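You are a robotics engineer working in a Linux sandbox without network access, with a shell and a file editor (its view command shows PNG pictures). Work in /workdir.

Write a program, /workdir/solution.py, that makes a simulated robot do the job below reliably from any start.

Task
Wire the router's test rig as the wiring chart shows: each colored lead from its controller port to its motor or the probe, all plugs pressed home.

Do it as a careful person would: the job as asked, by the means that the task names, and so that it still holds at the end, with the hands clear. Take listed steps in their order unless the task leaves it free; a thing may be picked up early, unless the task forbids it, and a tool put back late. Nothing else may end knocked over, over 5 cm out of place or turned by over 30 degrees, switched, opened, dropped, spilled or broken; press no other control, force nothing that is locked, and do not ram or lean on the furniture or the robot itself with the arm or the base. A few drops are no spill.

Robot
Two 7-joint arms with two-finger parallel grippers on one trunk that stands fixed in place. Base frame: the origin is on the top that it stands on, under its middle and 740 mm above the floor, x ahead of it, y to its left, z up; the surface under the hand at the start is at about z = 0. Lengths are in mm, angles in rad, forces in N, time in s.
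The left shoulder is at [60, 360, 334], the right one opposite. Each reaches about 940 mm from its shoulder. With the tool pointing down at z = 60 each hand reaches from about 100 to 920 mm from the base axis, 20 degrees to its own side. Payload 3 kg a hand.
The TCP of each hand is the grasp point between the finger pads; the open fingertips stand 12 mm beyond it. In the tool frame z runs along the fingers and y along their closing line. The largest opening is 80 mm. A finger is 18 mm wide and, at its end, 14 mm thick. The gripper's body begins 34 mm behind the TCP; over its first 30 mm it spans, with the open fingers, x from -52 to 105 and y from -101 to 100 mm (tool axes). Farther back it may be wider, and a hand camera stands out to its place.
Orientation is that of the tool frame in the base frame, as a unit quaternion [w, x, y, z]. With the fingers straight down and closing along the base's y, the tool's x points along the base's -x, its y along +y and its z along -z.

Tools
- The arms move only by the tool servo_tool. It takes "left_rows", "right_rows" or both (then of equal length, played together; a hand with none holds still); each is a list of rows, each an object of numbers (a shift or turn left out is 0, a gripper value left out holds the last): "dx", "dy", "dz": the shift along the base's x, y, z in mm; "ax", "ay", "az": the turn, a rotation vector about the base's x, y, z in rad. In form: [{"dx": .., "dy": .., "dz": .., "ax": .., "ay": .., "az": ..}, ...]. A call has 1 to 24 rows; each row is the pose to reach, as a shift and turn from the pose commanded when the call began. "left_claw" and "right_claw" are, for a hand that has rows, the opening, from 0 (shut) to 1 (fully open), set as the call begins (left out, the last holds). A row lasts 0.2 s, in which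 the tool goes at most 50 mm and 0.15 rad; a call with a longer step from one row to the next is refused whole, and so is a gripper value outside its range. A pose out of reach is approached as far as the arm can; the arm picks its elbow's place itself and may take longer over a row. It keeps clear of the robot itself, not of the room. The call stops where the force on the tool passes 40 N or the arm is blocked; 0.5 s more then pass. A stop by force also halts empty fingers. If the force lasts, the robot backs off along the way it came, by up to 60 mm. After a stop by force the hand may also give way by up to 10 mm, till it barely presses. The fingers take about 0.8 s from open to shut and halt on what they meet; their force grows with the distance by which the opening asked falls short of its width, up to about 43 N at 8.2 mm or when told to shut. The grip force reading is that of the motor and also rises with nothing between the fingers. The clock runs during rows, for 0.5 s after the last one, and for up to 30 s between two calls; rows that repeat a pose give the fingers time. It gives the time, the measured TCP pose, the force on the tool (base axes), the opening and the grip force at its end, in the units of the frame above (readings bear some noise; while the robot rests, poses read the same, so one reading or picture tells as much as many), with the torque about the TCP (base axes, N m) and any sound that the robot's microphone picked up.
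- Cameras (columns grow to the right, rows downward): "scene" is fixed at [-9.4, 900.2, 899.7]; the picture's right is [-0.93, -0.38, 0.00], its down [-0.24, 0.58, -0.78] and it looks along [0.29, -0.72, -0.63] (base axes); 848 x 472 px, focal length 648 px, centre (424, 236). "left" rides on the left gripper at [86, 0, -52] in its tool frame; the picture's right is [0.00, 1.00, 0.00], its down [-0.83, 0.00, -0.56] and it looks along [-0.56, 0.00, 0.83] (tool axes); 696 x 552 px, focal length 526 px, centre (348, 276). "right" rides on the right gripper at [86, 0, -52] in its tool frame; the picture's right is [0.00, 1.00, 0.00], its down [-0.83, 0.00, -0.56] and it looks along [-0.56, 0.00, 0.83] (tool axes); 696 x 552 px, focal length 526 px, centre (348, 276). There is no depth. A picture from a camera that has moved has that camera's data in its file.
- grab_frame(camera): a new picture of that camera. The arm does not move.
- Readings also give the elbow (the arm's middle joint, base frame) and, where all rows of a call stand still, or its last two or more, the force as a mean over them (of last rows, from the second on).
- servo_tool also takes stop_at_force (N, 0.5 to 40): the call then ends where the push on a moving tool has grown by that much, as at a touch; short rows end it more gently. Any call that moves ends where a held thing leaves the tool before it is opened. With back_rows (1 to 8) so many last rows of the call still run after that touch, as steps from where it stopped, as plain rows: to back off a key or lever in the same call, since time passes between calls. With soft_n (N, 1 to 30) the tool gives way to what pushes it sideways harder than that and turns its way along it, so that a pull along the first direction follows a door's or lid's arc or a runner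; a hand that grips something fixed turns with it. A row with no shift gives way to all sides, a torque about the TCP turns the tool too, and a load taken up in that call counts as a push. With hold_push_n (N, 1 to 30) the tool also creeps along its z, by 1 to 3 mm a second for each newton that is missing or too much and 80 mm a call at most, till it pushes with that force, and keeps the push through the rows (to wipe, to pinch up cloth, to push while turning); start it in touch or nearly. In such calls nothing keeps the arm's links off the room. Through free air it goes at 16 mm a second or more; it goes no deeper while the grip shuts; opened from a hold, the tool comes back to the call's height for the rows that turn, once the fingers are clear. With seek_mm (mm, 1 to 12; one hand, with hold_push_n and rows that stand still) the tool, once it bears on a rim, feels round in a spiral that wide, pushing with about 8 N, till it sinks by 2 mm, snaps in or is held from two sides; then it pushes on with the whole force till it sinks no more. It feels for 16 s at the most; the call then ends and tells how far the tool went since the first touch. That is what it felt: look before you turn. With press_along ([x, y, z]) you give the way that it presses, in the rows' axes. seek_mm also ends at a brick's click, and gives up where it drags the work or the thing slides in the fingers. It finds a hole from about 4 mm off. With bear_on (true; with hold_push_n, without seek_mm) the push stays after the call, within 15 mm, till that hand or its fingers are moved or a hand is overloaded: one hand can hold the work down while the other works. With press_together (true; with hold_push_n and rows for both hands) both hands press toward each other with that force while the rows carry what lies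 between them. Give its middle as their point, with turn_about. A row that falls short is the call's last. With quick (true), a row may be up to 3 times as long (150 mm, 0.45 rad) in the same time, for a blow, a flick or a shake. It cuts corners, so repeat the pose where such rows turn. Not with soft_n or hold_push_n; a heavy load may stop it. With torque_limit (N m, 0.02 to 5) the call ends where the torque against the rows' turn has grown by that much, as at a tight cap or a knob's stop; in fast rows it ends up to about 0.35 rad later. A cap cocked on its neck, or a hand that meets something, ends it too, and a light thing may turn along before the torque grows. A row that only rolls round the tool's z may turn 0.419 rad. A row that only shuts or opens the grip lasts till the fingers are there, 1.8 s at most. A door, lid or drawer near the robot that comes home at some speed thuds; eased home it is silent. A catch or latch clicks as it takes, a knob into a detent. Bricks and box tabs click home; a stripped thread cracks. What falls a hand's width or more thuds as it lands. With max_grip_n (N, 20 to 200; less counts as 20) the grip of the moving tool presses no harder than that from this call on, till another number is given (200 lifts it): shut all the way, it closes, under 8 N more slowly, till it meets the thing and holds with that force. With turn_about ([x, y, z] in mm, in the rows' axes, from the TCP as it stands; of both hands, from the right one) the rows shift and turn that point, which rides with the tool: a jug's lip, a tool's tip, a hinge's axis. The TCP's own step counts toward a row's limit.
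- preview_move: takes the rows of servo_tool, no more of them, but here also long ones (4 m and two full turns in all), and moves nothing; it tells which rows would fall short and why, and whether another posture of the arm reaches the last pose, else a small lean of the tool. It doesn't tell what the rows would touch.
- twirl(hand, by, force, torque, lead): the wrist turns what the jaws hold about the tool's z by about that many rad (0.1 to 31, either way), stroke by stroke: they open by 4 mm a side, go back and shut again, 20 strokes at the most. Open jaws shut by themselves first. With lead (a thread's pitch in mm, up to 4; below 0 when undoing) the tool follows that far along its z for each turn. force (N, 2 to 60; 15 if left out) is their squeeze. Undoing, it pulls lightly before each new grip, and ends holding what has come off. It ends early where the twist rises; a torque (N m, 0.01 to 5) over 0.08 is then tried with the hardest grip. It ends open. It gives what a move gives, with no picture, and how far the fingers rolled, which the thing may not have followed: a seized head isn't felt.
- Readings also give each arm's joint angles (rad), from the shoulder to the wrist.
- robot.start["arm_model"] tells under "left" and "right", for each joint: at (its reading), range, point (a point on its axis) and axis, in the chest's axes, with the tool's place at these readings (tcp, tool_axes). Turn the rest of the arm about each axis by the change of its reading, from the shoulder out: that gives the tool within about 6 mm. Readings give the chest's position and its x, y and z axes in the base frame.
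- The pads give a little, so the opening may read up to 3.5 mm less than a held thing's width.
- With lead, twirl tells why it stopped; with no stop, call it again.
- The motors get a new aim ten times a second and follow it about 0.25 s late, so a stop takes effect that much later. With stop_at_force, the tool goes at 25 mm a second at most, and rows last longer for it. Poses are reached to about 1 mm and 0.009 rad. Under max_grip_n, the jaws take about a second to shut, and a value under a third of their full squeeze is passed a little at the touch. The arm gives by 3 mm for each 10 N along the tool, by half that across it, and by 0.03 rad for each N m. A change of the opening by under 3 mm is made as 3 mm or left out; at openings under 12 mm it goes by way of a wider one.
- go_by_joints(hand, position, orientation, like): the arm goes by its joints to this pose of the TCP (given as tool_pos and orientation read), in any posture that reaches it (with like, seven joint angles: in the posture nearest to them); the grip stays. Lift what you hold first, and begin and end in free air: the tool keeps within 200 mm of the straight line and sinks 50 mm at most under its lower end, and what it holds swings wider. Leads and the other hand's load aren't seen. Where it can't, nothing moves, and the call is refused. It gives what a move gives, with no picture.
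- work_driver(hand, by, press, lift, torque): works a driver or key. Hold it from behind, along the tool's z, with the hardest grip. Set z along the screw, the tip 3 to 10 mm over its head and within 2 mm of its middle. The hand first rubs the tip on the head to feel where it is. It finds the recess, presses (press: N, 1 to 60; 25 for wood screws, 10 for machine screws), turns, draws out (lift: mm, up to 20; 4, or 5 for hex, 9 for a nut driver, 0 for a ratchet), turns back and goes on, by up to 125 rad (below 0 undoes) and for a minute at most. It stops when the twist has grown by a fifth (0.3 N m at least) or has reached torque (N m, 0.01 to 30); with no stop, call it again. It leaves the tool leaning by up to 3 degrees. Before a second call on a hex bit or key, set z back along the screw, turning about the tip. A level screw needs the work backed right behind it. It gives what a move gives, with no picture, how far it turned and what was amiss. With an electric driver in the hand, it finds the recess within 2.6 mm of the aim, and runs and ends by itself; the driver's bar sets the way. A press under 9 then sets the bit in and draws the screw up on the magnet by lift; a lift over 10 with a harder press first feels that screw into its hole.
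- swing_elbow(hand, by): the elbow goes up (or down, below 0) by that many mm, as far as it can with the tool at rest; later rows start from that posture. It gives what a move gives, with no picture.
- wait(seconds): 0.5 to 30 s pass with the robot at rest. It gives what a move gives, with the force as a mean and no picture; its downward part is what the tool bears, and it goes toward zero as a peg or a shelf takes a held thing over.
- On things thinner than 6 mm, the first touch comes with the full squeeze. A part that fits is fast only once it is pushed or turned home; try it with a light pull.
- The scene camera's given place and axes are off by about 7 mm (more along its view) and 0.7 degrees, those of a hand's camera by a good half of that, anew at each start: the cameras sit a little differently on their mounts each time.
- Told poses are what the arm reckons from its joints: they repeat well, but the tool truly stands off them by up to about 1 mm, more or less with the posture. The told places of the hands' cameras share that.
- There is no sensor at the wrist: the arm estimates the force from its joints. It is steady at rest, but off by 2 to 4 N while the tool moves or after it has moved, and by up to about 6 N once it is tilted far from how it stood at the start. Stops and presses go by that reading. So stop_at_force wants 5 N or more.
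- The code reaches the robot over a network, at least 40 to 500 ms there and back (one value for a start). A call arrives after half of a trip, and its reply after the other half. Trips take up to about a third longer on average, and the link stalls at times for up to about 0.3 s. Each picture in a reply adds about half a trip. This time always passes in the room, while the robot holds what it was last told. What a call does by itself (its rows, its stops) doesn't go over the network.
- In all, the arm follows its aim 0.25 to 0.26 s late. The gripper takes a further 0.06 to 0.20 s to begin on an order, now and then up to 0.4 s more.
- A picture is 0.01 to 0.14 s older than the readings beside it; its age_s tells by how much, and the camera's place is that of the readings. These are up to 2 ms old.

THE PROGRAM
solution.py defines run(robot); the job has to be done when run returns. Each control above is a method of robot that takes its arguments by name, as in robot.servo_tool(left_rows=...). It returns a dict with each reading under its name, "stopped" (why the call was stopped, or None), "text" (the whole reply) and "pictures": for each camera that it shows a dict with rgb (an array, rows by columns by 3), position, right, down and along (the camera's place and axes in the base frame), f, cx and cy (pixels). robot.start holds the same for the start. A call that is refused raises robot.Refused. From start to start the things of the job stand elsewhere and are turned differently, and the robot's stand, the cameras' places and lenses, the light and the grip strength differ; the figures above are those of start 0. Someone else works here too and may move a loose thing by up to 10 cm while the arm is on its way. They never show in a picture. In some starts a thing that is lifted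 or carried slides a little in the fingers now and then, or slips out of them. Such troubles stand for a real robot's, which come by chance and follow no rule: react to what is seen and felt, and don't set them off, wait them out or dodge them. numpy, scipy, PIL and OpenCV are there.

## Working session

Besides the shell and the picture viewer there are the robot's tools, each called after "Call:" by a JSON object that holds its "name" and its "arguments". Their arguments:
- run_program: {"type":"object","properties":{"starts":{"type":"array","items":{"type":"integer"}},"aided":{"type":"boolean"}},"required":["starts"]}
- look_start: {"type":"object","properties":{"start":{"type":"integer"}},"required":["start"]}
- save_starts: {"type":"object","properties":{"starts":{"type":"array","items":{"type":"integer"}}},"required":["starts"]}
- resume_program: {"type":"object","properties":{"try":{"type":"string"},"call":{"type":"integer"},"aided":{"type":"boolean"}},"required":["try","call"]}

Start 0 reads:
t: 0.0
left_tool_pos: [610.8, 243.7, 332.8]
left_orientation: [0.0, 0.0, 1.0, 0.0]
left_contact_force: [0.0, 0.0, 0.0]
left_wrist_torque: [0.0, 0.0, 0.0]
left_grip_width: 80.1
left_grip_force: 0.0
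left_joint angles: [0.127, 0.045, 0.082, 2.011, -0.003, 1.086, 0.209]
left_elbow: [155.1, 340.9, 646.0]
right_tool_pos: [639.3, -267.6, 320.1]
right_orientation: [0.0, 0.0, 1.0, 0.0]
right_contact_force: [0.0, 0.0, 0.0]
right_wrist_torque: [0.0, 0.0, 0.0]
right_grip_width: 80.1
right_grip_force: 0.1
right_joint angles: [0.084, 0.126, 0.077, 1.941, -0.01, 1.075, 0.166]
right_elbow: [180.0, -343.0, 637.1]
chest position: [-0.1, -0.0, 333.9]
chest axes: [[1.0, 0.0, 0.0], [0.0, 1.0, 0.0], [0.0, 0.0, 1.0]]
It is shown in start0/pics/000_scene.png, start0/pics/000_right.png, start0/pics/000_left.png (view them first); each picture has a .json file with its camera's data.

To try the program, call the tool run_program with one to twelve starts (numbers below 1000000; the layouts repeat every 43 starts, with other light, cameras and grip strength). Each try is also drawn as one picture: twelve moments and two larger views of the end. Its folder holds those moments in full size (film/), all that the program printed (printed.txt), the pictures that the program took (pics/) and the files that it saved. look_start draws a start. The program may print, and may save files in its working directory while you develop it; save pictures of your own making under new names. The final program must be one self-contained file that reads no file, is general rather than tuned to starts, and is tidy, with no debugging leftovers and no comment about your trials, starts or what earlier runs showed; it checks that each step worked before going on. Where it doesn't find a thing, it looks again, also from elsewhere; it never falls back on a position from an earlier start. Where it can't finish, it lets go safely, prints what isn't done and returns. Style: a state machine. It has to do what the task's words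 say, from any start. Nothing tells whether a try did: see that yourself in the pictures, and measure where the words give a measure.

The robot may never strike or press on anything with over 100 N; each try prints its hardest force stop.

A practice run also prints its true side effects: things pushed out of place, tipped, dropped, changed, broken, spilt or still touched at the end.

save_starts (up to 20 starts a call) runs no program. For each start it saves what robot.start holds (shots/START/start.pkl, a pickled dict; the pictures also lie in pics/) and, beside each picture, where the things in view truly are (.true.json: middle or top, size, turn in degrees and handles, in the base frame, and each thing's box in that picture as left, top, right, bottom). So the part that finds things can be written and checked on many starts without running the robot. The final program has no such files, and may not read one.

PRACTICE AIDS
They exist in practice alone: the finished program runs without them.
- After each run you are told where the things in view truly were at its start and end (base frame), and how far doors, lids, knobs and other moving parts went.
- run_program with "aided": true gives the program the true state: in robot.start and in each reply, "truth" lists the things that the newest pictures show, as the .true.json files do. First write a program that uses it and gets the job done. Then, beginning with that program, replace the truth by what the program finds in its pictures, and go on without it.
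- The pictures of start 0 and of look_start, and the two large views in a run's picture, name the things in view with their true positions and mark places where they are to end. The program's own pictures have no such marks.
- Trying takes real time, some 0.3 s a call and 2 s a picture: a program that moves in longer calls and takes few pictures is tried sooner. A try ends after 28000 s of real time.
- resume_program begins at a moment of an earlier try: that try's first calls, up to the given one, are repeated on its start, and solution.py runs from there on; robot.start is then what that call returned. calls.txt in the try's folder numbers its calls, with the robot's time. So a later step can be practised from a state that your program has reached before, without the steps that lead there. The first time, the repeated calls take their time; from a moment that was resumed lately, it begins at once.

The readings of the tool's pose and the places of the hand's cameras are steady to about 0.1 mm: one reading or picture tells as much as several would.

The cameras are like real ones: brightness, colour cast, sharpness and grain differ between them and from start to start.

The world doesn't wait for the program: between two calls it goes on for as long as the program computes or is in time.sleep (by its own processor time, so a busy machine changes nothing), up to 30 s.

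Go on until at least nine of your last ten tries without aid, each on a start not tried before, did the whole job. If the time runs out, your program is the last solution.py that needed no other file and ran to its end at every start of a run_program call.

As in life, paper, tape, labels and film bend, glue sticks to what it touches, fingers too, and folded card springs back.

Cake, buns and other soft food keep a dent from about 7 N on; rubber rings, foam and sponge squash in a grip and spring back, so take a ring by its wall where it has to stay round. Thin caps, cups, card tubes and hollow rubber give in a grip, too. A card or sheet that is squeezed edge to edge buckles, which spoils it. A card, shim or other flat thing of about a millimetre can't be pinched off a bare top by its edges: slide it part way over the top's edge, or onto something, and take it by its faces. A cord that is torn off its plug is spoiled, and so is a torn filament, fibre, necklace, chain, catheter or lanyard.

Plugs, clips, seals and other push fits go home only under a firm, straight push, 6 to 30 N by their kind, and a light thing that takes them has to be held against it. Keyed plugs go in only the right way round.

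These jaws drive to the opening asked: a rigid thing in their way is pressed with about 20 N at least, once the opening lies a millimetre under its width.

```bash
cd /workdir && ls -laR . | head -50 && cat start0/pics/*.json | head -200; nproc; free -g; python3 -c "import cv2, scipy, numpy; print(cv2.__version__, scipy.__version__, numpy.__version__)"
```

```text
.:
total 16
drwxr-xr-x  4 agent agent 4096 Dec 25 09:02 .
drwxr-xr-x 22 root  root  4096 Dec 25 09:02 ..
drwxr-xr-x  2 agent agent 4096 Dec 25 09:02 pics
drwxr-xr-x  3 agent agent 4096 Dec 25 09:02 start0

./pics:
total 8
drwxr-xr-x 2 agent agent 4096 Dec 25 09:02 .
drwxr-xr-x 4 agent agent 4096 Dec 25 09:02 ..

./start0:
total 12
drwxr-xr-x 3 agent agent 4096 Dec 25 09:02 .
drwxr-xr-x 4 agent agent 4096 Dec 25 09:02 ..
drwxr-xr-x 2 agent agent 4096 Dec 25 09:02 pics

./start0/pics:
total 1444
drwxr-xr-x 2 agent agent   4096 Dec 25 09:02 .
drwxr-xr-x 3 agent agent   4096 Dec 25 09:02 ..
-rw-r--r-- 1 agent agent    193 Jan  1  1970 000_left.json
-rw-r--r-- 1 agent agent 467885 Jan  1  1970 000_left.png
-rw-r--r-- 1 agent agent    191 Jan  1  1970 000_right.json
-rw-r--r-- 1 agent agent 401004 Jan  1  1970 000_right.png
-rw-r--r-- 1 agent agent    194 Jan  1  1970 000_scene.json
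-rw-r--r-- 1 agent agent 585150 Jan  1  1970 000_scene.png
{"position": [524.2, 243.5, 384.7], "right": [-0.0001, 1.0, 0.0006], "down": [0.8264, -0.0003, 0.5631], "along": [0.5631, 0.0006, -0.8264], "f": 526.1, "cx": 348.0, "cy": 276.0, "age_s": 0.034}{"position": [552.8, -267.4, 371.7], "right": [-0.0007, 1.0, 0.0011], "down": [0.8261, -0.0, 0.5635], "along": [0.5635, 0.0013, -0.8261], "f": 526.1, "cx": 348.0, "cy": 276.0, "age_s": 0.035}{"position": [-9.4, 900.2, 899.7], "right": [-0.9261, -0.3773, 0.0], "down": [-0.2363, 0.5799, -0.7797], "along": [0.2942, -0.722, -0.6262], "f": 648.4, "cx": 424.0, "cy": 236.0, "age_s": 0.041}2
               total        used        free      shared  buff/cache   available
Mem:               3           0           3           0           0           3
Swap:              0           0           0
4.12.0 1.16.1 2.3.5
```

View /workdir/start0/pics/000_scene.png

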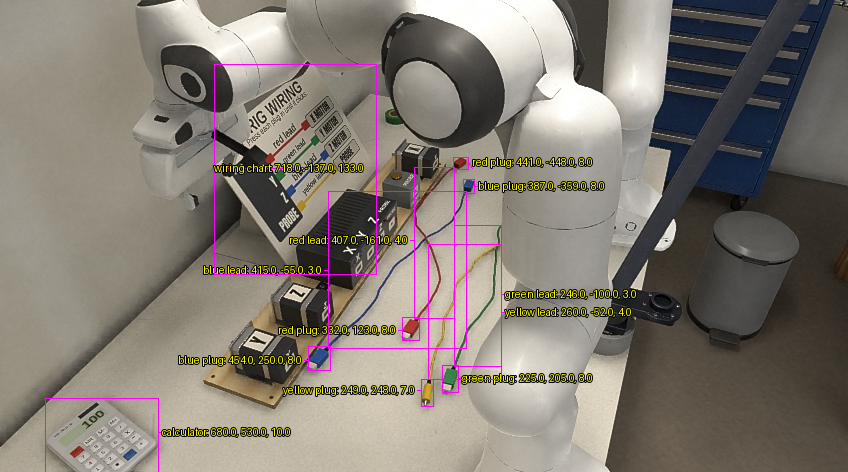

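View /workdir/start0/pics/000_right.png

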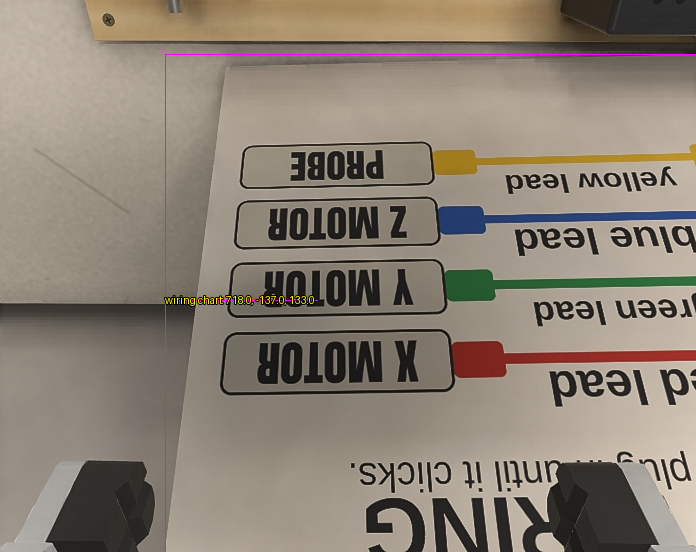

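View /workdir/start0/pics/000_left.png

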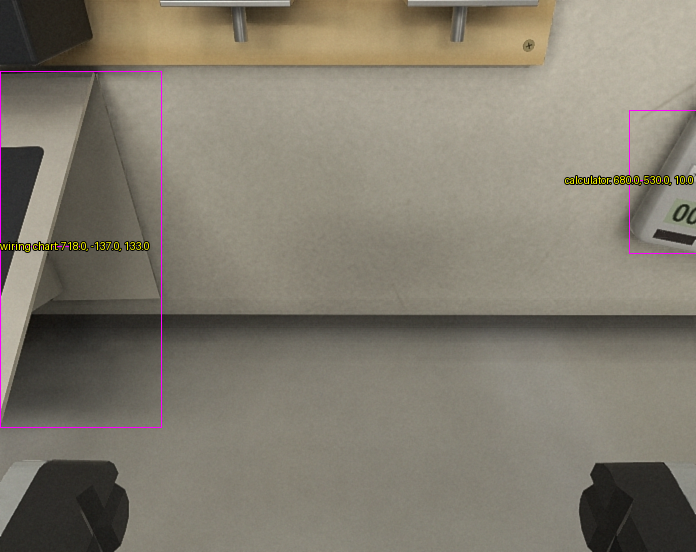

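Call:
{"name": "save_starts", "arguments": {"starts": [0,1,2,3,4,5,6,7,8,9,10,11,12,13,14,15,16,17,18,19]}}

```text
shots/0: start.pkl, pics/000_scene.true.json, pics/000_right.true.json, pics/000_left.true.json
shots/1: start.pkl, pics/000_scene.true.json, pics/000_right.true.json, pics/000_left.true.json
shots/2: start.pkl, pics/000_scene.true.json, pics/000_right.true.json, pics/000_left.true.json
shots/3: start.pkl, pics/000_scene.true.json, pics/000_right.true.json, pics/000_left.true.json
shots/4: start.pkl, pics/000_scene.true.json, pics/000_right.true.json, pics/000_left.true.json
shots/5: start.pkl, pics/000_scene.true.json, pics/000_right.true.json, pics/000_left.true.json
shots/6: start.pkl, pics/000_scene.true.json, pics/000_right.true.json, pics/000_left.true.json
shots/7: start.pkl, pics/000_scene.true.json, pics/000_right.true.json, pics/000_left.true.json
shots/8: start.pkl, pics/000_scene.true.json, pics/000_right.true.json, pics/000_left.true.json
shots/9: start.pkl, pics/000_scene.true.json, pics/000_right.true.json, pics/000_left.true.json
shots/10: start.pkl, pics/000_scene.true.json, pics/000_right.true.json, pics/000_left.true.json
shots/11: start.pkl, pics/000_scene.true.json, pics/000_right.true.json, pics/000_left.true.json
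shots/12: start.pkl, pics/000_scene.true.json, pics/000_right.true.json, pics/000_left.true.json
shots/13: start.pkl, pics/000_scene.true.json, pics/000_right.true.json, pics/000_left.true.json
shots/14: start.pkl, pics/000_scene.true.json, pics/000_right.true.json, pics/000_left.true.json
shots/15: start.pkl, pics/000_scene.true.json, pics/000_right.true.json, pics/000_left.true.json
shots/16: start.pkl, pics/000_scene.true.json, pics/000_right.true.json, pics/000_left.true.json
shots/17: start.pkl, pics/000_scene.true.json, pics/000_right.true.json, pics/000_left.true.json
shots/18: start.pkl, pics/000_scene.true.json, pics/000_right.true.json, pics/000_left.true.json
shots/19: start.pkl, pics/000_scene.true.json, pics/000_right.true.json, pics/000_left.true.json
```

Call:
{"name": "look_start", "arguments": {"start": 1}}

```text
t: 0.0
left_tool_pos: [508.3, 197.7, 369.6]
left_orientation: [0.0, 0.001, 1.0, 0.0]
left_contact_force: [0.0, 0.0, 0.0]
left_wrist_torque: [0.0, 0.0, 0.0]
left_grip_width: 80.0
left_grip_force: 0.0
left_joint angles: [0.209, -0.243, 0.129, 2.238, 0.033, 1.145, 0.319]
left_elbow: [61.0, 348.8, 660.2]
right_tool_pos: [636.5, -281.7, 283.4]
right_orientation: [0.0, -0.001, 1.0, 0.0]
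right_contact_force: [0.0, 0.0, 0.0]
right_wrist_torque: [0.0, 0.0, 0.0]
right_grip_width: 80.0
right_grip_force: 0.1
right_joint angles: [0.087, 0.148, 0.051, 2.009, -0.009, 0.984, 0.14]
right_elbow: [186.9, -345.0, 634.1]
chest position: [0.1, -0.0, 334.0]
chest axes: [[1.0, -0.0004, 0.0], [0.0004, 1.0, 0.0], [0.0, 0.0, 1.0]]
pictures: runs/002_start1/pics/000_scene.png, runs/002_start1/pics/000_right.png, runs/002_start1/pics/000_left.png
```

Call:
{"name": "save_starts", "arguments": {"starts": [20,21,22,23,24,25,26,27,28,29,30,31,32,33,34,35,36,37,38,39]}}

```text
shots/20: start.pkl, pics/000_scene.true.json, pics/000_right.true.json, pics/000_left.true.json
shots/21: start.pkl, pics/000_scene.true.json, pics/000_right.true.json, pics/000_left.true.json
shots/22: start.pkl, pics/000_scene.true.json, pics/000_right.true.json, pics/000_left.true.json
shots/23: start.pkl, pics/000_scene.true.json, pics/000_right.true.json, pics/000_left.true.json
shots/24: start.pkl, pics/000_scene.true.json, pics/000_right.true.json, pics/000_left.true.json
shots/25: start.pkl, pics/000_scene.true.json, pics/000_right.true.json, pics/000_left.true.json
shots/26: start.pkl, pics/000_scene.true.json, pics/000_right.true.json, pics/000_left.true.json
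shots/27: start.pkl, pics/000_scene.true.json, pics/000_right.true.json, pics/000_left.true.json
shots/28: start.pkl, pics/000_scene.true.json, pics/000_right.true.json, pics/000_left.true.json
shots/29: start.pkl, pics/000_scene.true.json, pics/000_right.true.json, pics/000_left.true.json
shots/30: start.pkl, pics/000_scene.true.json, pics/000_right.true.json, pics/000_left.true.json
shots/31: start.pkl, pics/000_scene.true.json, pics/000_right.true.json, pics/000_left.true.json
shots/32: start.pkl, pics/000_scene.true.json, pics/000_right.true.json, pics/000_left.true.json
shots/33: start.pkl, pics/000_scene.true.json, pics/000_right.true.json, pics/000_left.true.json
shots/34: start.pkl, pics/000_scene.true.json, pics/000_right.true.json, pics/000_left.true.json
shots/35: start.pkl, pics/000_scene.true.json, pics/000_right.true.json, pics/000_left.true.json
shots/36: start.pkl, pics/000_scene.true.json, pics/000_right.true.json, pics/000_left.true.json
shots/37: start.pkl, pics/000_scene.true.json, pics/000_right.true.json, pics/000_left.true.json
shots/38: start.pkl, pics/000_scene.true.json, pics/000_right.true.json, pics/000_left.true.json
shots/39: start.pkl, pics/000_scene.true.json, pics/000_right.true.json, pics/000_left.true.json
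```

Call:
{"name": "save_starts", "arguments": {"starts": [40,41,42]}}

```text
shots/40: start.pkl, pics/000_scene.true.json, pics/000_right.true.json, pics/000_left.true.json
shots/41: start.pkl, pics/000_scene.true.json, pics/000_right.true.json, pics/000_left.true.json
shots/42: start.pkl, pics/000_scene.true.json, pics/000_right.true.json, pics/000_left.true.json
```

```bash
cd /workdir && ls -R shots/0 && cat shots/0/pics/000_scene.true.json && python3 -c "
import pickle
d=pickle.load(open('shots/0/start.pkl','rb'))
for k,v in d.items():
    if k=='pictures':
        for c,p in v.items(): print(c,{a:(b if a!='rgb' else b.shape) for a,b in p.items()})
    else: print(k,repr(v))
"
```

```text
shots/0:
pics
start.pkl

shots/0/pics:
000_left.json
000_left.png
000_left.true.json
000_right.json
000_right.png
000_right.true.json
000_scene.json
000_scene.png
000_scene.true.json
{"time_s": 0.0, "things": [{"name": "green lead", "centre": [246.0, -100.0, 3.0], "corners": [[280.0, -380.0, 7.0], [280.0, -380.0, 7.0], [227.0, 180.0, 7.0], [227.0, 180.0, 7.0]], "top_z": 7.0, "box": [454, 225, 501, 366]}, {"name": "green plug", "centre": [225.0, 205.0, 8.0], "size": [20.0, 15.0, 54.0], "yaw": 5.0, "tilt": 90, "foot_top_z": [0.0, 15.0], "box": [442, 365, 458, 392]}, {"name": "yellow lead", "centre": [260.0, -52.0, 4.0], "corners": [[189.0, -319.0, 7.0], [255.0, 225.0, 7.0], [255.0, 225.0, 7.0], [189.0, -319.0, 7.0]], "top_z": 7.0, "box": [428, 244, 501, 379]}, {"name": "yellow plug", "centre": [249.0, 248.0, 7.0], "size": [15.0, 15.0, 54.0], "yaw": 14.0, "tilt": 90, "foot_top_z": [0.0, 15.0], "box": [421, 379, 433, 406]}, {"name": "red lead", "centre": [407.0, -161.0, 4.0], "corners": [[449.0, -424.0, 7.0], [449.0, -424.0, 7.0], [331.0, 98.0, 7.0], [331.0, 98.0, 7.0]], "top_z":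 7.0, "box": [414, 167, 454, 318]}, {"name": "red plug", "centre": [332.0, 123.0, 8.0], "size": [20.0, 15.0, 54.0], "yaw": -3.0, "tilt": 90, "foot_top_z": [0.0, 15.0], "box": [402, 317, 419, 340]}, {"name": "red plug", "centre": [441.0, -448.0, 8.0], "size": [20.0, 15.0, 54.0], "yaw": 163.0, "tilt": 90, "foot_top_z": [0.0, 15.0], "box": [453, 157, 468, 169]}, {"name": "blue lead", "centre": [415.0, -55.0, 3.0], "corners": [[385.0, -334.0, 7.0], [451.0, 225.0, 7.0], [451.0, 225.0, 7.0], [385.0, -334.0, 7.0]], "top_z": 7.0, "box": [328, 191, 466, 348]}, {"name": "blue plug", "centre": [454.0, 250.0, 8.0], "size": [20.0, 15.0, 54.0], "yaw": -6.0, "tilt": 90, "foot_top_z": [0.0, 15.0], "box": [308, 346, 330, 370]}, {"name": "blue plug", "centre": [387.0, -359.0, 8.0], "size": [20.0, 15.0, 54.0], "yaw": -176.0, "tilt": 90, "foot_top_z": [0.0, 15.0], "box": [463, 179, 474, 193]}, {"name": "wiring chart", "centre": [718.0, -137.0, 133.0], "size": [420.0, 193.0, 265.0], "yaw": -88.0, "tilt": 0, "foot_top_z": [0.0, 265.0], "box": [214, 64, 376, 274]}, {"name": "calculator", "centre": [680.0, 530.0, 10.0], "size": [100.0, 145.0, 20.0], "yaw": -102.0, "tilt": 0, "foot_top_z": [0.0, 20.0], "box": [45, 398, 158, 472]}]}stopped None
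text 't: 0.0\nleft_tool_pos: [610.8, 243.7, 332.8]\nleft_orientation: [0.0, 0.0, 1.0, 0.0]\nleft_contact_force: [0.0, 0.0, 0.0]\nleft_wrist_torque: [0.0, 0.0, 0.0]\nleft_grip_width: 80.1\nleft_grip_force: 0.0\nleft_joint angles: [0.127, 0.045, 0.082, 2.011, -0.003, 1.086, 0.209]\nleft_elbow: [155.1, 340.9, 646.0]\nright_tool_pos: [639.3, -267.6, 320.1]\nright_orientation: [0.0, 0.0, 1.0, 0.0]\nright_contact_force: [0.0, 0.0, 0.0]\nright_wrist_torque: [0.0, 0.0, 0.0]\nright_grip_width: 80.1\nright_grip_force: 0.1\nright_joint angles: [0.084, 0.126, 0.077, 1.941, -0.01, 1.075, 0.166]\nright_elbow: [180.0, -343.0, 637.1]\nchest position: [-0.1, -0.0, 333.9]\nchest axes: [[1.0, 0.0, 0.0], [0.0, 1.0, 0.0], [0.0, 0.0, 1.0]]'
t 0.0
left_tool_pos [610.8, 243.7, 332.8]
left_orientation [0.0, 0.0, 1.0, 0.0]
left_contact_force [0.0, 0.0, 0.0]
left_wrist_torque [0.0, 0.0, 0.0]
left_grip_width 80.1
left_grip_force 0.0
left_joint angles [0.127, 0.045, 0.082, 2.011, -0.003, 1.086, 0.209]
left_elbow [155.1, 340.9, 646.0]
right_tool_pos [639.3, -267.6, 320.1]
right_orientation [0.0, 0.0, 1.0, 0.0]
right_contact_force [0.0, 0.0, 0.0]
right_wrist_torque [0.0, 0.0, 0.0]
right_grip_width 80.1
right_grip_force 0.1
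right_joint angles [0.084, 0.126, 0.077, 1.941, -0.01, 1.075, 0.166]
right_elbow [180.0, -343.0, 637.1]
chest position [-0.1, -0.0, 333.9]
chest axes [[1.0, 0.0, 0.0], [0.0, 1.0, 0.0], [0.0, 0.0, 1.0]]
scene {'position': array([ -9.4, 900.2, 899.7]), 'right': array([-0.9261, -0.3773,  0.    ]), 'down': array([-0.2363,  0.5799, -0.7797]), 'along': array([ 0.2942, -0.722 , -0.6262]), 'f': 648.4, 'cx': 424.0, 'cy': 236.0, 'age_s': 0.041, 'rgb': (472, 848, 3)}
right {'position': array([ 552.8, -267.4,  371.7]), 'right': array([-7.0e-04,  1.0e+00,  1.1e-03]), 'down': array([ 0.8261, -0.    ,  0.5635]), 'along': array([ 0.5635,  0.0013, -0.8261]), 'f': 526.1, 'cx': 348.0, 'cy': 276.0, 'age_s': 0.035, 'rgb': (552, 696, 3)}
left {'position': array([524.2, 243.5, 384.7]), 'right': array([-1.e-04,  1.e+00,  6.e-04]), 'down': array([ 8.264e-01, -3.000e-04,  5.631e-01]), 'along': array([ 5.631e-01,  6.000e-04, -8.264e-01]), 'f': 526.1, 'cx': 348.0, 'cy': 276.0, 'age_s': 0.034, 'rgb': (552, 696, 3)}
arm_model {'left': {'at': [0.12776, 0.04538, 0.08133, 2.01044, -0.00401, 1.08612, 0.21031], 'range': [[-2.86234, 2.86234], [-1.72788, 1.72788], [-2.86234, 2.86234], [0.10472, 3.03687], [-2.86234, 2.86234], [-0.57596, 3.12414], [-3.64774, 2.07694]], 'point': [[60.0, 360.0, 0.0], [60.0, 360.0, 0.0], [74.2, 358.2, 315.7], [154.8, 341.1, 312.0], [524.7, 262.2, 206.0], [524.7, 262.2, 206.0], [610.7, 243.8, 99.0]], 'axis': [[0.0, 0.0, -1.0], [0.1275, 0.9918, 0.0], [-0.045, 0.0058, -0.999], [0.2075, 0.9782, -0.0037], [-0.8651, 0.1852, 0.4661], [0.2093, 0.9779, -0.0002], [0.0003, 0.0002, 1.0]], 'slides': [False, False, False, False, False, False, False], 'tcp': [610.7, 243.8, -1.0], 'tool_axes': [[-1.0, 0.0006, 0.0003], [0.0006, 1.0, -0.0002], [-0.0003, -0.0002, -1.0]]}, 'right': {'at': [0.08465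, 0.12601, 0.07662, 1.94081, -0.011, 1.07477, 0.16598], 'range': [[-2.86234, 2.86234], [-1.72788, 1.72788], [-2.86234, 2.86234], [0.10472, 3.03687], [-2.86234, 2.86234], [-0.57596, 3.12414], [-3.64774, 2.07694]], 'point': [[60.0, -360.0, 0.0], [60.0, -360.0, 0.0], [99.6, -356.6, 313.5], [180.4, -343.5, 303.2], [552.4, -282.2, 193.1], [552.4, -282.2, 193.1], [639.2, -267.6, 86.1]], 'axis': [[0.0, 0.0, 1.0], [-0.0845, 0.9964, 0.0], [0.1253, 0.0106, 0.9921], [-0.1598, 0.9871, 0.0096], [0.8676, 0.1451, -0.4757], [-0.165, 0.9863, 0.0], [0.0002, 0.0, -1.0]], 'slides': [False, False, False, False, False, False, False], 'tcp': [639.2, -267.6, -13.9], 'tool_axes': [[-1.0, 0.0002, -0.0002], [0.0002, 1.0, 0.0], [0.0002, 0.0, -1.0]]}}
```

View /workdir/runs/002_start1/pics/000_scene.png

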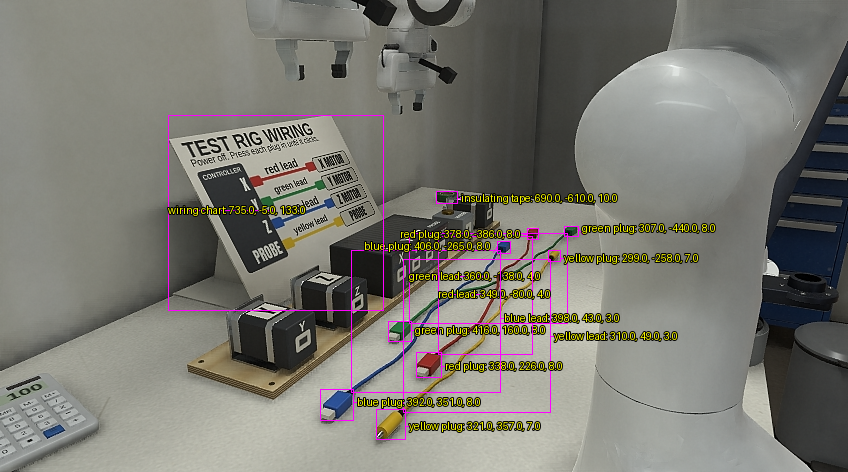

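```bash
cd /workdir && mkdir -p dev && cat > dev/mont.py <<'E'
import pickle, numpy as np, cv2
for k in range(4):
    ims=[]
    for s in range(k*12,min(43,k*12+12)):
        d=pickle.load(open(f'shots/{s}/start.pkl','rb'))
        im=d['pictures']['scene']['rgb'][:,:,::-1].copy()
        im=cv2.resize(im,(636,354),interpolation=cv2.INTER_AREA)
        cv2.putText(im,str(s),(5,25),0,0.9,(0,255,255),2)
        ims.append(im)
    while len(ims)<12: ims.append(ims[0]*0)
    cv2.imwrite(f'dev/m{k}.png',np.vstack([np.hstack(ims[i*3:i*3+3]) for i in range(4)]))
E
python3 dev/mont.py; python3 - <<'E'
import json,pickle,numpy as np
for s in range(43):
    d=pickle.load(open(f'/workdir/shots/{s}/start.pkl','rb'))
    th={}
    for c in ['scene','left','right']:
        for t in json.load(open(f'/workdir/shots/{s}/pics/000_{c}.true.json'))['things']:
            if 'lead' in t['name']: continue
            th[(t['name'],tuple(t['centre']))]=t
    print(s,d['pictures']['scene']['position'],d['pictures']['scene']['rgb'].shape,d['pictures']['left']['rgb'].shape,d['pictures']['left']['f'],d['chest position'],d['left_tool_pos'],d['right_tool_pos'])
    print('    ',' | '.join(f"{t['name'][:3] if 'plug' in t['name'] else t['name']} {t['centre'][0]:.0f},{t['centre'][1]:.0f},{t['centre'][2]:.0f} y{t.get('yaw')} t{t.get('tilt')}" for k,t in sorted(th.items())))
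E
```

```text
0 [ -9.4 900.2 899.7] (472, 848, 3) (552, 696, 3) 526.1 [-0.1, -0.0, 333.9] [610.8, 243.7, 332.8] [639.3, -267.6, 320.1]
     blu 387,-359,8 y-176.0 t90 | blu 454,250,8 y-6.0 t90 | calculator 680,530,10 y-102.0 t0 | gre 225,205,8 y5.0 t90 | red 332,123,8 y-3.0 t90 | red 441,-448,8 y163.0 t90 | wiring chart 718,-137,133 y-88.0 t0 | yel 249,248,7 y14.0 t90
1 [ 54.7 809.2 385.2] (472, 848, 3) (552, 696, 3) 526.1 [0.1, -0.0, 334.0] [508.3, 197.7, 369.6] [636.5, -281.7, 283.4]
     blu 392,351,8 y1.0 t90 | blu 406,-265,8 y-179.0 t90 | gre 307,-440,8 y171.0 t90 | gre 416,160,8 y3.0 t90 | insulating tape 690,-610,10 y-90.0 t0 | red 338,226,8 y1.0 t90 | red 378,-386,8 y-172.0 t90 | wiring chart 735,-5,133 y-90.0 t0 | yel 299,-258,7 y178.0 t90 | yel 321,357,7 y-2.0 t90
2 [  49.7 -928.6  390.9] (472, 848, 3) (552, 696, 3) 526.1 [0.1, -0.1, 334.1] [619.6, 78.2, 285.8] [460.0, -264.3, 325.9]
     blu 435,-273,8 y177.0 t90 | blu 468,342,8 y-3.0 t90 | gre 215,203,8 y2.0 t90 | gre 238,-413,8 y-178.0 t90 | red 331,-466,8 y178.0 t90 | red 355,150,8 y-2.0 t90 | wiring chart 725,-82,133 y-92.0 t0 | yel 284,-254,7 y174.0 t90 | yel 347,358,7 y-6.0 t90
3 [-73.6 878.6 353.1] (472, 848, 3) (552, 696, 3) 526.1 [0.0, -0.1, 334.2] [430.4, 339.5, 359.4] [630.7, -150.1, 340.8]
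     blu 387,362,8 y6.0 t90 | blu 448,-251,8 y-174.0 t90 | gre 212,432,8 y-1.0 t90 | red 354,250,8 y3.0 t90 | red 387,-365,8 y-177.0 t90 | wiring chart 719,22,133 y-90.0 t0 | yel 344,467,7 y-5.0 t90
4 [ 161.2  -29.1 1089. ] (472, 848, 3) (552, 696, 3) 526.1 [-0.1, 0.0, 334.0] [651.8, 179.1, 382.9] [600.2, -267.3, 344.1]
     blu 387,-284,8 y174.0 t90 | blu 458,324,8 y-6.0 t90 | gre 200,-363,8 y176.0 t90 | gre 247,252,8 y-4.0 t90 | red 400,-412,8 y170.0 t90 | red 412,194,8 y-7.0 t90 | wiring chart 719,-30,133 y-93.0 t0 | yel 354,264,7 y7.0 t90 | yel 443,-341,7 y-172.0 t90
5 [ -25.1 -918.2  390.7] (472, 848, 3) (552, 696, 3) 526.1 [0.1, 0.1, 334.0] [627.0, 167.1, 297.6] [641.9, -264.3, 281.4]
     blu 345,-365,8 y180.0 t90 | blu 430,242,8 y-11.0 t90 | gre 238,-490,8 y180.0 t90 | gre 240,126,8 y0.0 t90 | insulating tape 690,-610,10 y-90.0 t0 | red 333,372,8 y3.0 t90 | red 425,-234,8 y-172.0 t90 | wiring chart 711,-13,133 y-89.0 t0 | yel 275,-286,7 y169.0 t90 | yel 396,311,7 y-19.0 t90
6 [218.5 766.8 539.1] (472, 848, 3) (552, 696, 3) 526.1 [0.1, -0.2, 333.8] [595.3, 146.6, 283.9] [506.7, -226.4, 342.6]
     blu 374,269,8 y2.0 t90 | blu 403,-341,8 y-163.0 t90 | gre 161,257,8 y9.0 t90 | gre 255,-352,8 y-171.0 t90 | red 343,-419,8 y179.0 t90 | red 433,183,8 y-8.0 t90 | wiring chart 730,-51,133 y-90.0 t0 | yel 262,327,7 y5.0 t90 | yel 313,-286,7 y-175.0 t90
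7 [ 92.3 820.7 523.2] (472, 848, 3) (552, 696, 3) 526.1 [-0.1, 0.1, 334.1] [631.0, 271.8, 343.5] [578.4, -295.8, 292.9]
     blu 408,-341,8 y178.0 t90 | blu 427,274,8 y0.0 t90 | calculator 680,530,10 y-102.0 t0 | gre 210,328,8 y4.0 t90 | gre 250,-287,8 y-176.0 t90 | insulating tape 690,-610,10 y-90.0 t0 | red 314,-414,8 y169.0 t90 | red 377,197,8 y9.0 t90 | wiring chart 717,17,133 y-91.0 t0 | yel 320,-215,7 y178.0 t90 | yel 344,400,7 y-2.0 t90
8 [158.9 838.3 439.7] (472, 848, 3) (552, 696, 3) 526.1 [0.0, 0.2, 334.0] [560.3, 170.6, 339.5] [540.8, -291.7, 349.1]
     blu 336,268,8 y9.0 t90 | blu 440,-336,8 y-172.0 t90 | gre 151,214,8 y13.0 t90 | gre 289,-386,8 y-167.0 t90 | red 345,354,8 y15.0 t90 | red 450,-250,8 y-170.0 t90 | wiring chart 721,-45,133 y-94.0 t0 | yel 317,-248,7 y169.0 t90 | yel 428,356,7 y-7.0 t90
9 [ 20.  775.1 708.9] (472, 848, 3) (552, 696, 3) 526.1 [0.0, -0.0, 334.2] [482.0, 319.1, 386.0] [682.1, -141.0, 307.5]
     blu 354,-313,8 y178.0 t90 | blu 379,302,8 y-2.0 t90 | gre 210,245,8 y9.0 t90 | gre 305,-364,8 y-171.0 t90 | red 447,-296,8 y179.0 t90 | red 458,320,8 y-1.0 t90 | wiring chart 719,131,133 y-89.0 t0 | yel 312,-129,7 y177.0 t90 | yel 343,485,7 y-3.0 t90
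10 [171.4 816.8 564.6] (472, 848, 3) (552, 696, 3) 526.1 [-0.1, 0.0, 333.9] [632.7, 222.8, 304.5] [521.2, -288.0, 287.1]
     blu 312,-403,8 y168.0 t90 | blu 436,201,12 y-14.0 t93 | calculator 680,530,10 y-102.0 t0 | gre 203,231,8 y0.0 t90 | gre 205,-385,8 y-180.0 t90 | red 427,380,8 y1.0 t90 | red 456,-232,8 y-177.0 t90 | wiring chart 716,84,133 y-91.0 t0 | yel 397,-338,7 y173.0 t90 | yel 462,274,7 y1.0 t90
11 [ 64.9 958.7 352.8] (472, 848, 3) (552, 696, 3) 526.1 [0.0, 0.1, 334.0] [549.8, 386.0, 283.1] [681.9, -121.1, 290.2]
     blu 394,422,8 y11.0 t90 | blu 403,-191,8 y-177.0 t90 | calculator 680,630,10 y-102.0 t0 | gre 257,450,8 y1.0 t90 | gre 264,-166,8 y-179.0 t90 | red 328,301,8 y5.0 t90 | red 386,-312,8 y-175.0 t90 | wiring chart 716,15,133 y-91.0 t0 | yel 338,505,7 y9.0 t90 | yel 451,-90,7 y175.0 t90
12 [218.7 806.4 442.2] (472, 848, 3) (552, 696, 3) 526.1 [0.1, -0.1, 334.0] [603.7, 202.2, 352.4] [495.8, -313.8, 320.2]
     blu 380,-292,8 y-178.0 t90 | blu 448,305,8 y14.0 t90 | gre 259,211,8 y-1.0 t90 | gre 273,-395,8 y173.0 t90 | red 418,207,8 y-2.0 t90 | red 441,-407,8 y-178.0 t90 | wiring chart 719,-46,133 y-92.0 t0 | yel 185,-411,8 y-17.0 t92 | yel 303,192,8 y174.0 t92
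13 [ 13.8 826.6 533.1] (472, 848, 3) (552, 696, 3) 526.1 [0.0, 0.0, 334.0] [454.2, 262.9, 329.8] [635.8, -162.1, 374.8]
     blu 371,394,8 y5.0 t90 | blu 453,-212,8 y-173.0 t90 | gre 249,344,8 y-9.0 t90 | red 362,-323,8 y172.0 t90 | red 448,285,8 y-13.0 t90 | wiring chart 724,79,133 y-88.0 t0 | yel 292,438,7 y2.0 t90 | yel 319,-177,7 y-178.0 t90
14 [179.  769.5 518.9] (472, 848, 3) (552, 696, 3) 526.1 [-0.1, 0.0, 334.1] [589.5, 206.4, 333.4] [540.2, -278.4, 341.3]
     blu 400,314,8 y0.0 t90 | blu 401,-298,8 y171.0 t90 | gre 164,195,8 y9.0 t90 | gre 258,-414,8 y-171.0 t90 | red 355,142,8 y-5.0 t90 | red 429,-453,8 y174.0 t90 | wiring chart 712,72,133 y-90.0 t0 | yel 349,-387,7 y163.0 t90 | yel 415,222,7 y-11.0 t90
15 [ 112.5  232.1 1037.4] (472, 848, 3) (552, 696, 3) 526.1 [0.1, -0.1, 334.1] [651.3, 221.5, 329.1] [440.1, -287.3, 280.2]
     blu 353,-393,8 y170.0 t90 | blu 377,212,8 y-18.0 t90 | calculator 680,530,10 y-102.0 t0 | gre 197,-309,8 y178.0 t90 | red 337,-261,8 y167.0 t90 | red 444,344,8 y-10.0 t90 | wiring chart 714,-12,133 y-92.0 t0 | yel 297,-315,7 y-180.0 t90
16 [ 69.4 850.5 391.4] (472, 848, 3) (552, 696, 3) 526.1 [-0.1, -0.1, 334.1] [591.3, 329.3, 383.3] [578.0, -191.1, 302.4]
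     blu 397,-318,8 y176.0 t90 | blu 415,297,8 y-1.0 t90 | gre 236,227,8 y5.0 t90 | gre 293,-386,8 y-175.0 t90 | red 419,-399,8 y-177.0 t90 | red 432,217,8 y0.0 t90 | wiring chart 720,-32,133 y-88.0 t0 | yel 359,-315,7 y178.0 t90 | yel 367,301,7 y0.0 t90
17 [  28.5 -806.1  652.4] (472, 848, 3) (552, 696, 3) 526.1 [-0.1, 0.1, 334.0] [602.2, 255.8, 347.9] [517.7, -309.1, 313.2]
     blu 395,-328,8 y171.0 t90 | blu 416,277,8 y-3.0 t90 | calculator 680,530,10 y-102.0 t0 | gre 246,177,8 y3.0 t90 | gre 275,-438,8 y-177.0 t90 | red 342,-420,8 y171.0 t90 | red 446,188,8 y-4.0 t90 | wiring chart 725,-25,133 y-92.0 t0 | yel 285,-355,7 y172.0 t90 | yel 370,255,7 y-8.0 t90
18 [ 115.9   95.4 1080.1] (472, 848, 3) (552, 696, 3) 526.1 [0.2, -0.0, 333.8] [498.1, 220.6, 337.2] [498.5, -230.5, 357.2]
     blu 364,-331,8 y-178.0 t90 | blu 416,279,8 y-15.0 t88 | gre 180,-371,8 y176.0 t90 | gre 226,244,8 y-4.0 t90 | red 306,-399,8 y173.0 t90 | red 444,198,8 y-22.0 t89 | wiring chart 718,-65,133 y-91.0 t0 | yel 431,-231,7 y-175.0 t90
19 [191.8 875.  459. ] (472, 848, 3) (552, 696, 3) 526.1 [0.0, 0.1, 334.0] [575.7, 197.4, 333.8] [490.9, -271.3, 367.8]
     blu 444,391,8 y1.0 t90 | blu 456,-225,8 y-179.0 t90 | gre 317,167,8 y3.0 t90 | gre 339,-448,8 y-178.0 t90 | red 338,256,8 y-2.0 t90 | red 357,-358,8 y-179.0 t90 | wiring chart 722,71,133 y-89.0 t0 | yel 314,-293,8 y159.0 t88 | yel 373,308,7 y13.0 t90
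20 [ 34.5 830.8 552.3] (472, 848, 3) (552, 696, 3) 526.1 [0.1, 0.1, 333.8] [603.8, 157.1, 362.8] [610.1, -258.8, 286.3]
     blu 446,-204,8 y179.0 t90 | blu 456,412,8 y-1.0 t90 | gre 264,145,8 y3.0 t90 | gre 293,-471,8 y-177.0 t90 | red 317,198,8 y1.0 t90 | red 401,-404,8 y-172.0 t90 | wiring chart 722,-95,133 y-89.0 t0 | yel 306,-303,7 y175.0 t90 | yel 377,309,7 y-3.0 t90
21 [  9.7 828.9 395. ] (472, 848, 3) (552, 696, 3) 526.1 [-0.0, 0.2, 333.9] [555.5, 228.7, 307.1] [608.7, -300.0, 319.6]
     blu 384,-236,8 y-172.0 t90 | blu 436,360,8 y14.0 t90 | calculator 680,530,10 y-102.0 t0 | gre 211,218,8 y0.0 t90 | insulating tape 690,-610,10 y-90.0 t0 | red 347,214,8 y-5.0 t90 | wiring chart 715,16,133 y-91.0 t0 | yel 391,381,7 y4.0 t90 | yel 435,-227,7 y175.0 t90
22 [187.9 674.1 683.1] (472, 848, 3) (552, 696, 3) 526.1 [0.1, 0.1, 334.0] [613.4, 190.7, 308.2] [537.8, -271.7, 312.2]
     blu 400,239,8 y1.0 t90 | blu 423,-373,8 y174.0 t90 | gre 258,163,8 y4.0 t90 | gre 304,-451,8 y-176.0 t90 | red 363,-373,8 y177.0 t90 | red 459,230,8 y-6.0 t90 | wiring chart 721,-68,133 y-93.0 t0 | yel 346,313,7 y9.0 t90 | yel 452,-290,7 y-178.0 t90
23 [ 30.1 836.5 564.4] (472, 848, 3) (552, 696, 3) 526.1 [-0.1, -0.2, 334.0] [637.0, 284.2, 306.5] [536.9, -229.5, 300.4]
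     blu 351,349,8 y21.0 t90 | blu 451,-255,8 y-166.0 t88 | calculator 680,580,10 y-102.0 t0 | gre 258,211,8 y8.0 t90 | gre 345,-399,8 y-172.0 t90 | red 425,-352,8 y-174.0 t90 | red 426,258,8 y1.0 t90 | wiring chart 727,7,133 y-90.0 t0 | yel 302,-163,8 y169.0 t89 | yel 393,445,7 y-8.0 t90
24 [158.1 608.  866.5] (472, 848, 3) (552, 696, 3) 526.1 [0.0, -0.0, 334.0] [529.2, 221.9, 377.1] [603.6, -262.7, 303.5]
     blu 406,-238,8 y-172.0 t90 | blu 457,366,8 y-4.0 t90 | gre 360,-234,8 y177.0 t90 | gre 392,381,8 y-3.0 t90 | red 413,121,8 y-6.0 t90 | wiring chart 728,22,133 y-88.0 t0 | yel 274,215,7 y9.0 t90 | yel 366,-394,7 y-171.0 t90
25 [161.9 761.1 407.2] (472, 848, 3) (552, 696, 3) 526.1 [0.1, 0.0, 334.0] [517.0, 136.7, 333.1] [477.4, -370.3, 323.3]
     blu 392,218,8 y1.0 t90 | blu 404,-398,8 y-179.0 t90 | gre 259,-476,8 y-176.0 t90 | gre 315,128,8 y-8.0 t90 | red 365,125,8 y1.0 t90 | red 377,-491,8 y-179.0 t90 | wiring chart 719,-44,133 y-87.0 t0 | yel 196,276,7 y11.0 t90 | yel 331,-317,8 y-179.0 t90
26 [265.2 662.4 642.8] (472, 848, 3) (552, 696, 3) 526.1 [-0.0, -0.2, 334.0] [561.8, 74.5, 353.8] [432.3, -336.9, 340.9]
     blu 339,246,8 y8.0 t90 | blu 435,-363,8 y-168.0 t90 | gre 186,-482,8 y174.0 t90 | gre 251,131,8 y-6.0 t90 | red 369,-423,8 y174.0 t90 | red 435,179,8 y1.0 t90 | wiring chart 721,-110,133 y-93.0 t0 | yel 277,227,7 y4.0 t90 | yel 321,-387,7 y-176.0 t90
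27 [ 132.3 -780.5  712.9] (472, 848, 3) (552, 696, 3) 526.1 [-0.0, 0.0, 334.0] [518.9, 173.5, 324.9] [562.2, -235.5, 326.9]
     blu 395,339,8 y1.0 t90 | blu 403,-277,8 y-179.0 t90 | gre 316,166,8 y7.0 t90 | gre 401,-441,8 y-172.0 t90 | red 352,-350,8 y-179.0 t90 | red 353,264,8 y0.0 t90 | wiring chart 716,-1,133 y-90.0 t0 | yel 246,364,7 y3.0 t90 | yel 280,-251,7 y-177.0 t90
28 [ -21.8 -647.1  779.7] (472, 848, 3) (552, 696, 3) 526.1 [-0.0, -0.2, 334.1] [508.9, 222.9, 366.0] [490.9, -312.9, 317.7]
     blu 369,-327,8 y177.0 t90 | blu 406,288,8 y-3.0 t90 | gre 222,-338,8 y-176.0 t90 | red 406,-421,8 y179.0 t90 | red 422,195,8 y-1.0 t90 | wiring chart 723,-3,133 y-87.0 t0 | yel 287,-224,7 y-177.0 t90
29 [ -24.    41.5 1024. ] (472, 848, 3) (552, 696, 3) 526.1 [-0.1, -0.1, 334.0] [555.6, 214.3, 312.5] [582.0, -310.6, 280.5]
     blu 341,359,8 y10.0 t90 | blu 456,-246,8 y-173.0 t88 | gre 209,228,8 y4.0 t90 | gre 250,-386,8 y-176.0 t90 | insulating tape 690,-610,10 y-90.0 t0 | red 435,-319,8 y179.0 t90 | red 443,292,8 y-1.0 t90 | wiring chart 721,-54,133 y-90.0 t0 | yel 374,239,8 y1.0 t88 | yel 388,-376,7 y-179.0 t90
30 [  78.5  132.6 1078.8] (472, 848, 3) (552, 696, 3) 526.1 [-0.0, 0.1, 334.1] [478.1, 300.2, 335.7] [480.1, -69.8, 381.8]
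     blu 325,-319,8 y-179.0 t90 | blu 419,281,8 y-9.0 t90 | gre 214,-358,8 y176.0 t90 | gre 254,255,8 y-2.0 t90 | red 323,225,8 y6.0 t90 | red 390,-386,8 y-174.0 t90 | wiring chart 713,43,133 y-89.0 t0 | yel 200,360,7 y-2.0 t90 | yel 296,-236,7 y-172.0 t90
31 [ 30.8 783.4 651.3] (472, 848, 3) (552, 696, 3) 526.1 [-0.0, -0.1, 333.9] [622.9, 163.5, 317.8] [635.7, -288.0, 362.6]
     blu 428,-200,8 y177.0 t90 | blu 462,415,8 y-3.0 t90 | gre 184,307,8 y5.0 t90 | gre 242,-306,8 y-175.0 t90 | red 359,142,8 y-43.0 t88 | red 371,-422,8 y-169.0 t90 | wiring chart 718,-37,133 y-90.0 t0 | yel 310,290,7 y-4.0 t90 | yel 373,-320,7 y-171.0 t90
32 [207.6 656.7 760.4] (472, 848, 3) (552, 696, 3) 526.1 [0.0, -0.1, 333.9] [620.8, 269.8, 347.5] [500.5, -248.1, 305.6]
     blu 395,-312,8 y178.0 t90 | blu 417,304,8 y-2.0 t90 | calculator 680,530,10 y-102.0 t0 | gre 231,130,8 y11.0 t90 | gre 345,-475,8 y-169.0 t90 | red 441,-354,8 y178.0 t90 | red 460,261,8 y-2.0 t90 | wiring chart 720,19,133 y-92.0 t0 | yel 328,244,7 y2.0 t90 | yel 346,-372,7 y-178.0 t90
33 [  79.3  232.9 1046.5] (472, 848, 3) (552, 696, 3) 526.1 [0.2, -0.0, 334.1] [634.3, 203.3, 321.9] [516.2, -284.6, 287.6]
     blu 457,-306,8 y-173.0 t90 | gre 243,148,8 y3.0 t90 | gre 274,-467,8 y-177.0 t90 | red 338,-433,8 y174.0 t90 | red 453,161,8 y-30.0 t90 | wiring chart 709,-83,133 y-90.0 t0 | yel 423,-244,8 y-154.0 t88
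34 [240.6 903.  476. ] (472, 848, 3) (552, 696, 3) 526.1 [0.1, 0.0, 333.7] [595.5, 216.8, 380.2] [565.1, -371.0, 295.5]
     blu 397,-355,8 y-169.0 t90 | blu 413,257,8 y-5.0 t90 | gre 169,362,8 y7.0 t90 | gre 247,-249,8 y-173.0 t90 | insulating tape 690,-610,10 y-90.0 t0 | red 341,-426,8 y176.0 t90 | red 455,177,8 y-10.0 t90 | wiring chart 720,54,133 y-93.0 t0 | yel 274,-172,7 y171.0 t90 | yel 373,436,7 y-9.0 t90
35 [  15.8 -979.   445.9] (472, 848, 3) (552, 696, 3) 526.1 [0.0, 0.1, 334.1] [603.0, 168.3, 339.0] [454.5, -319.6, 294.0]
     blu 447,-263,8 y178.0 t90 | blu 468,353,8 y-2.0 t90 | gre 233,-282,8 y173.0 t90 | gre 330,326,8 y-8.0 t90 | red 348,-526,8 y171.0 t90 | red 440,82,8 y-5.0 t90 | wiring chart 724,-68,133 y-88.0 t0 | yel 265,259,7 y3.0 t90 | yel 293,-354,7 y-177.0 t90
36 [ 191.8 -630.7  856.8] (472, 848, 3) (552, 696, 3) 526.1 [0.1, 0.0, 334.0] [548.8, 193.8, 385.8] [566.3, -320.8, 355.5]
     blu 386,-318,8 y176.0 t90 | blu 419,294,8 y1.0 t90 | gre 268,221,8 y3.0 t90 | gre 300,-394,8 y-177.0 t90 | red 340,352,8 y0.0 t90 | red 438,-250,8 y-168.0 t90 | wiring chart 719,-46,133 y-88.0 t0 | yel 289,-213,8 y169.0 t90
37 [  73.9   -1.9 1127.2] (472, 848, 3) (552, 696, 3) 526.1 [0.1, -0.0, 333.9] [524.0, 187.0, 303.6] [520.7, -247.1, 366.7]
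     blu 369,-217,8 y172.0 t90 | blu 391,399,8 y-1.0 t90 | gre 249,123,8 y5.0 t90 | gre 301,-491,8 y-175.0 t90 | red 453,366,8 y0.0 t90 | red 455,-250,8 y-180.0 t90 | wiring chart 724,-11,133 y-91.0 t0 | yel 367,-414,7 y174.0 t90 | yel 427,197,7 y-6.0 t90
38 [ 94.1 582.3 767.2] (472, 848, 3) (552, 696, 3) 526.1 [0.2, 0.0, 334.0] [554.9, 74.9, 318.8] [441.3, -339.2, 328.6]
     blu 336,272,8 y6.0 t90 | blu 397,-341,8 y-174.0 t90 | gre 243,236,8 y-1.0 t90 | red 438,-515,8 y178.0 t90 | red 455,100,8 y-2.0 t90 | wiring chart 729,-78,133 y-89.0 t0 | yel 281,289,7 y4.0 t90 | yel 320,-325,7 y-176.0 t90
39 [ 176.7 -858.6  471.8] (472, 848, 3) (552, 696, 3) 526.1 [-0.0, -0.0, 333.9] [657.6, 230.9, 312.1] [471.4, -305.5, 369.7]
     blu 334,371,8 y7.0 t90 | blu 412,-240,8 y-173.0 t90 | calculator 680,530,10 y-102.0 t0 | gre 164,245,8 y7.0 t90 | gre 237,-366,8 y-173.0 t90 | red 326,211,8 y6.0 t90 | red 391,-401,8 y-174.0 t90 | wiring chart 735,-40,133 y-90.0 t0 | yel 255,300,7 y6.0 t90 | yel 323,-312,7 y-174.0 t90
40 [ 33.5 806.8 386.8] (472, 848, 3) (552, 696, 3) 526.1 [0.2, -0.0, 334.0] [611.7, 215.5, 307.1] [526.4, -245.8, 353.8]
     blu 345,309,8 y3.0 t90 | blu 375,-306,8 y-179.0 t90 | calculator 680,530,10 y-102.0 t0 | gre 256,360,8 y0.0 t90 | gre 259,-254,8 y-179.0 t90 | red 338,-469,8 y178.0 t90 | red 361,146,8 y-4.0 t88 | wiring chart 719,-75,133 y-91.0 t0 | yel 305,284,7 y-5.0 t90
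41 [ 116.3 -677.   712.2] (472, 848, 3) (552, 696, 3) 526.1 [0.0, 0.1, 334.2] [466.7, 354.2, 340.4] [623.3, -134.7, 372.5]
     blu 376,-272,8 y176.0 t90 | blu 447,338,8 y-16.0 t90 | gre 234,395,8 y1.0 t90 | gre 248,-221,8 y-179.0 t90 | red 321,-331,8 y173.0 t90 | red 620,-134,19 y176.0 t63 | wiring chart 732,33,133 y-89.0 t0 | yel 365,-140,8 y-177.0 t89 | yel 444,467,7 y-12.0 t90
42 [ 14.9 785.9 532.5] (472, 848, 3) (552, 696, 3) 526.1 [0.3, 0.1, 334.0] [653.8, 208.0, 366.1] [496.9, -226.6, 366.7]
     blu 385,230,8 y-8.0 t90 | blu 452,-374,8 y-178.0 t89 | gre 286,389,8 y-6.0 t90 | red 438,-476,8 y-174.0 t90 | red 460,137,8 y-2.0 t90 | wiring chart 714,14,133 y-91.0 t0 | yel 368,-389,7 y170.0 t90 | yel 442,220,7 y-3.0 t90
```

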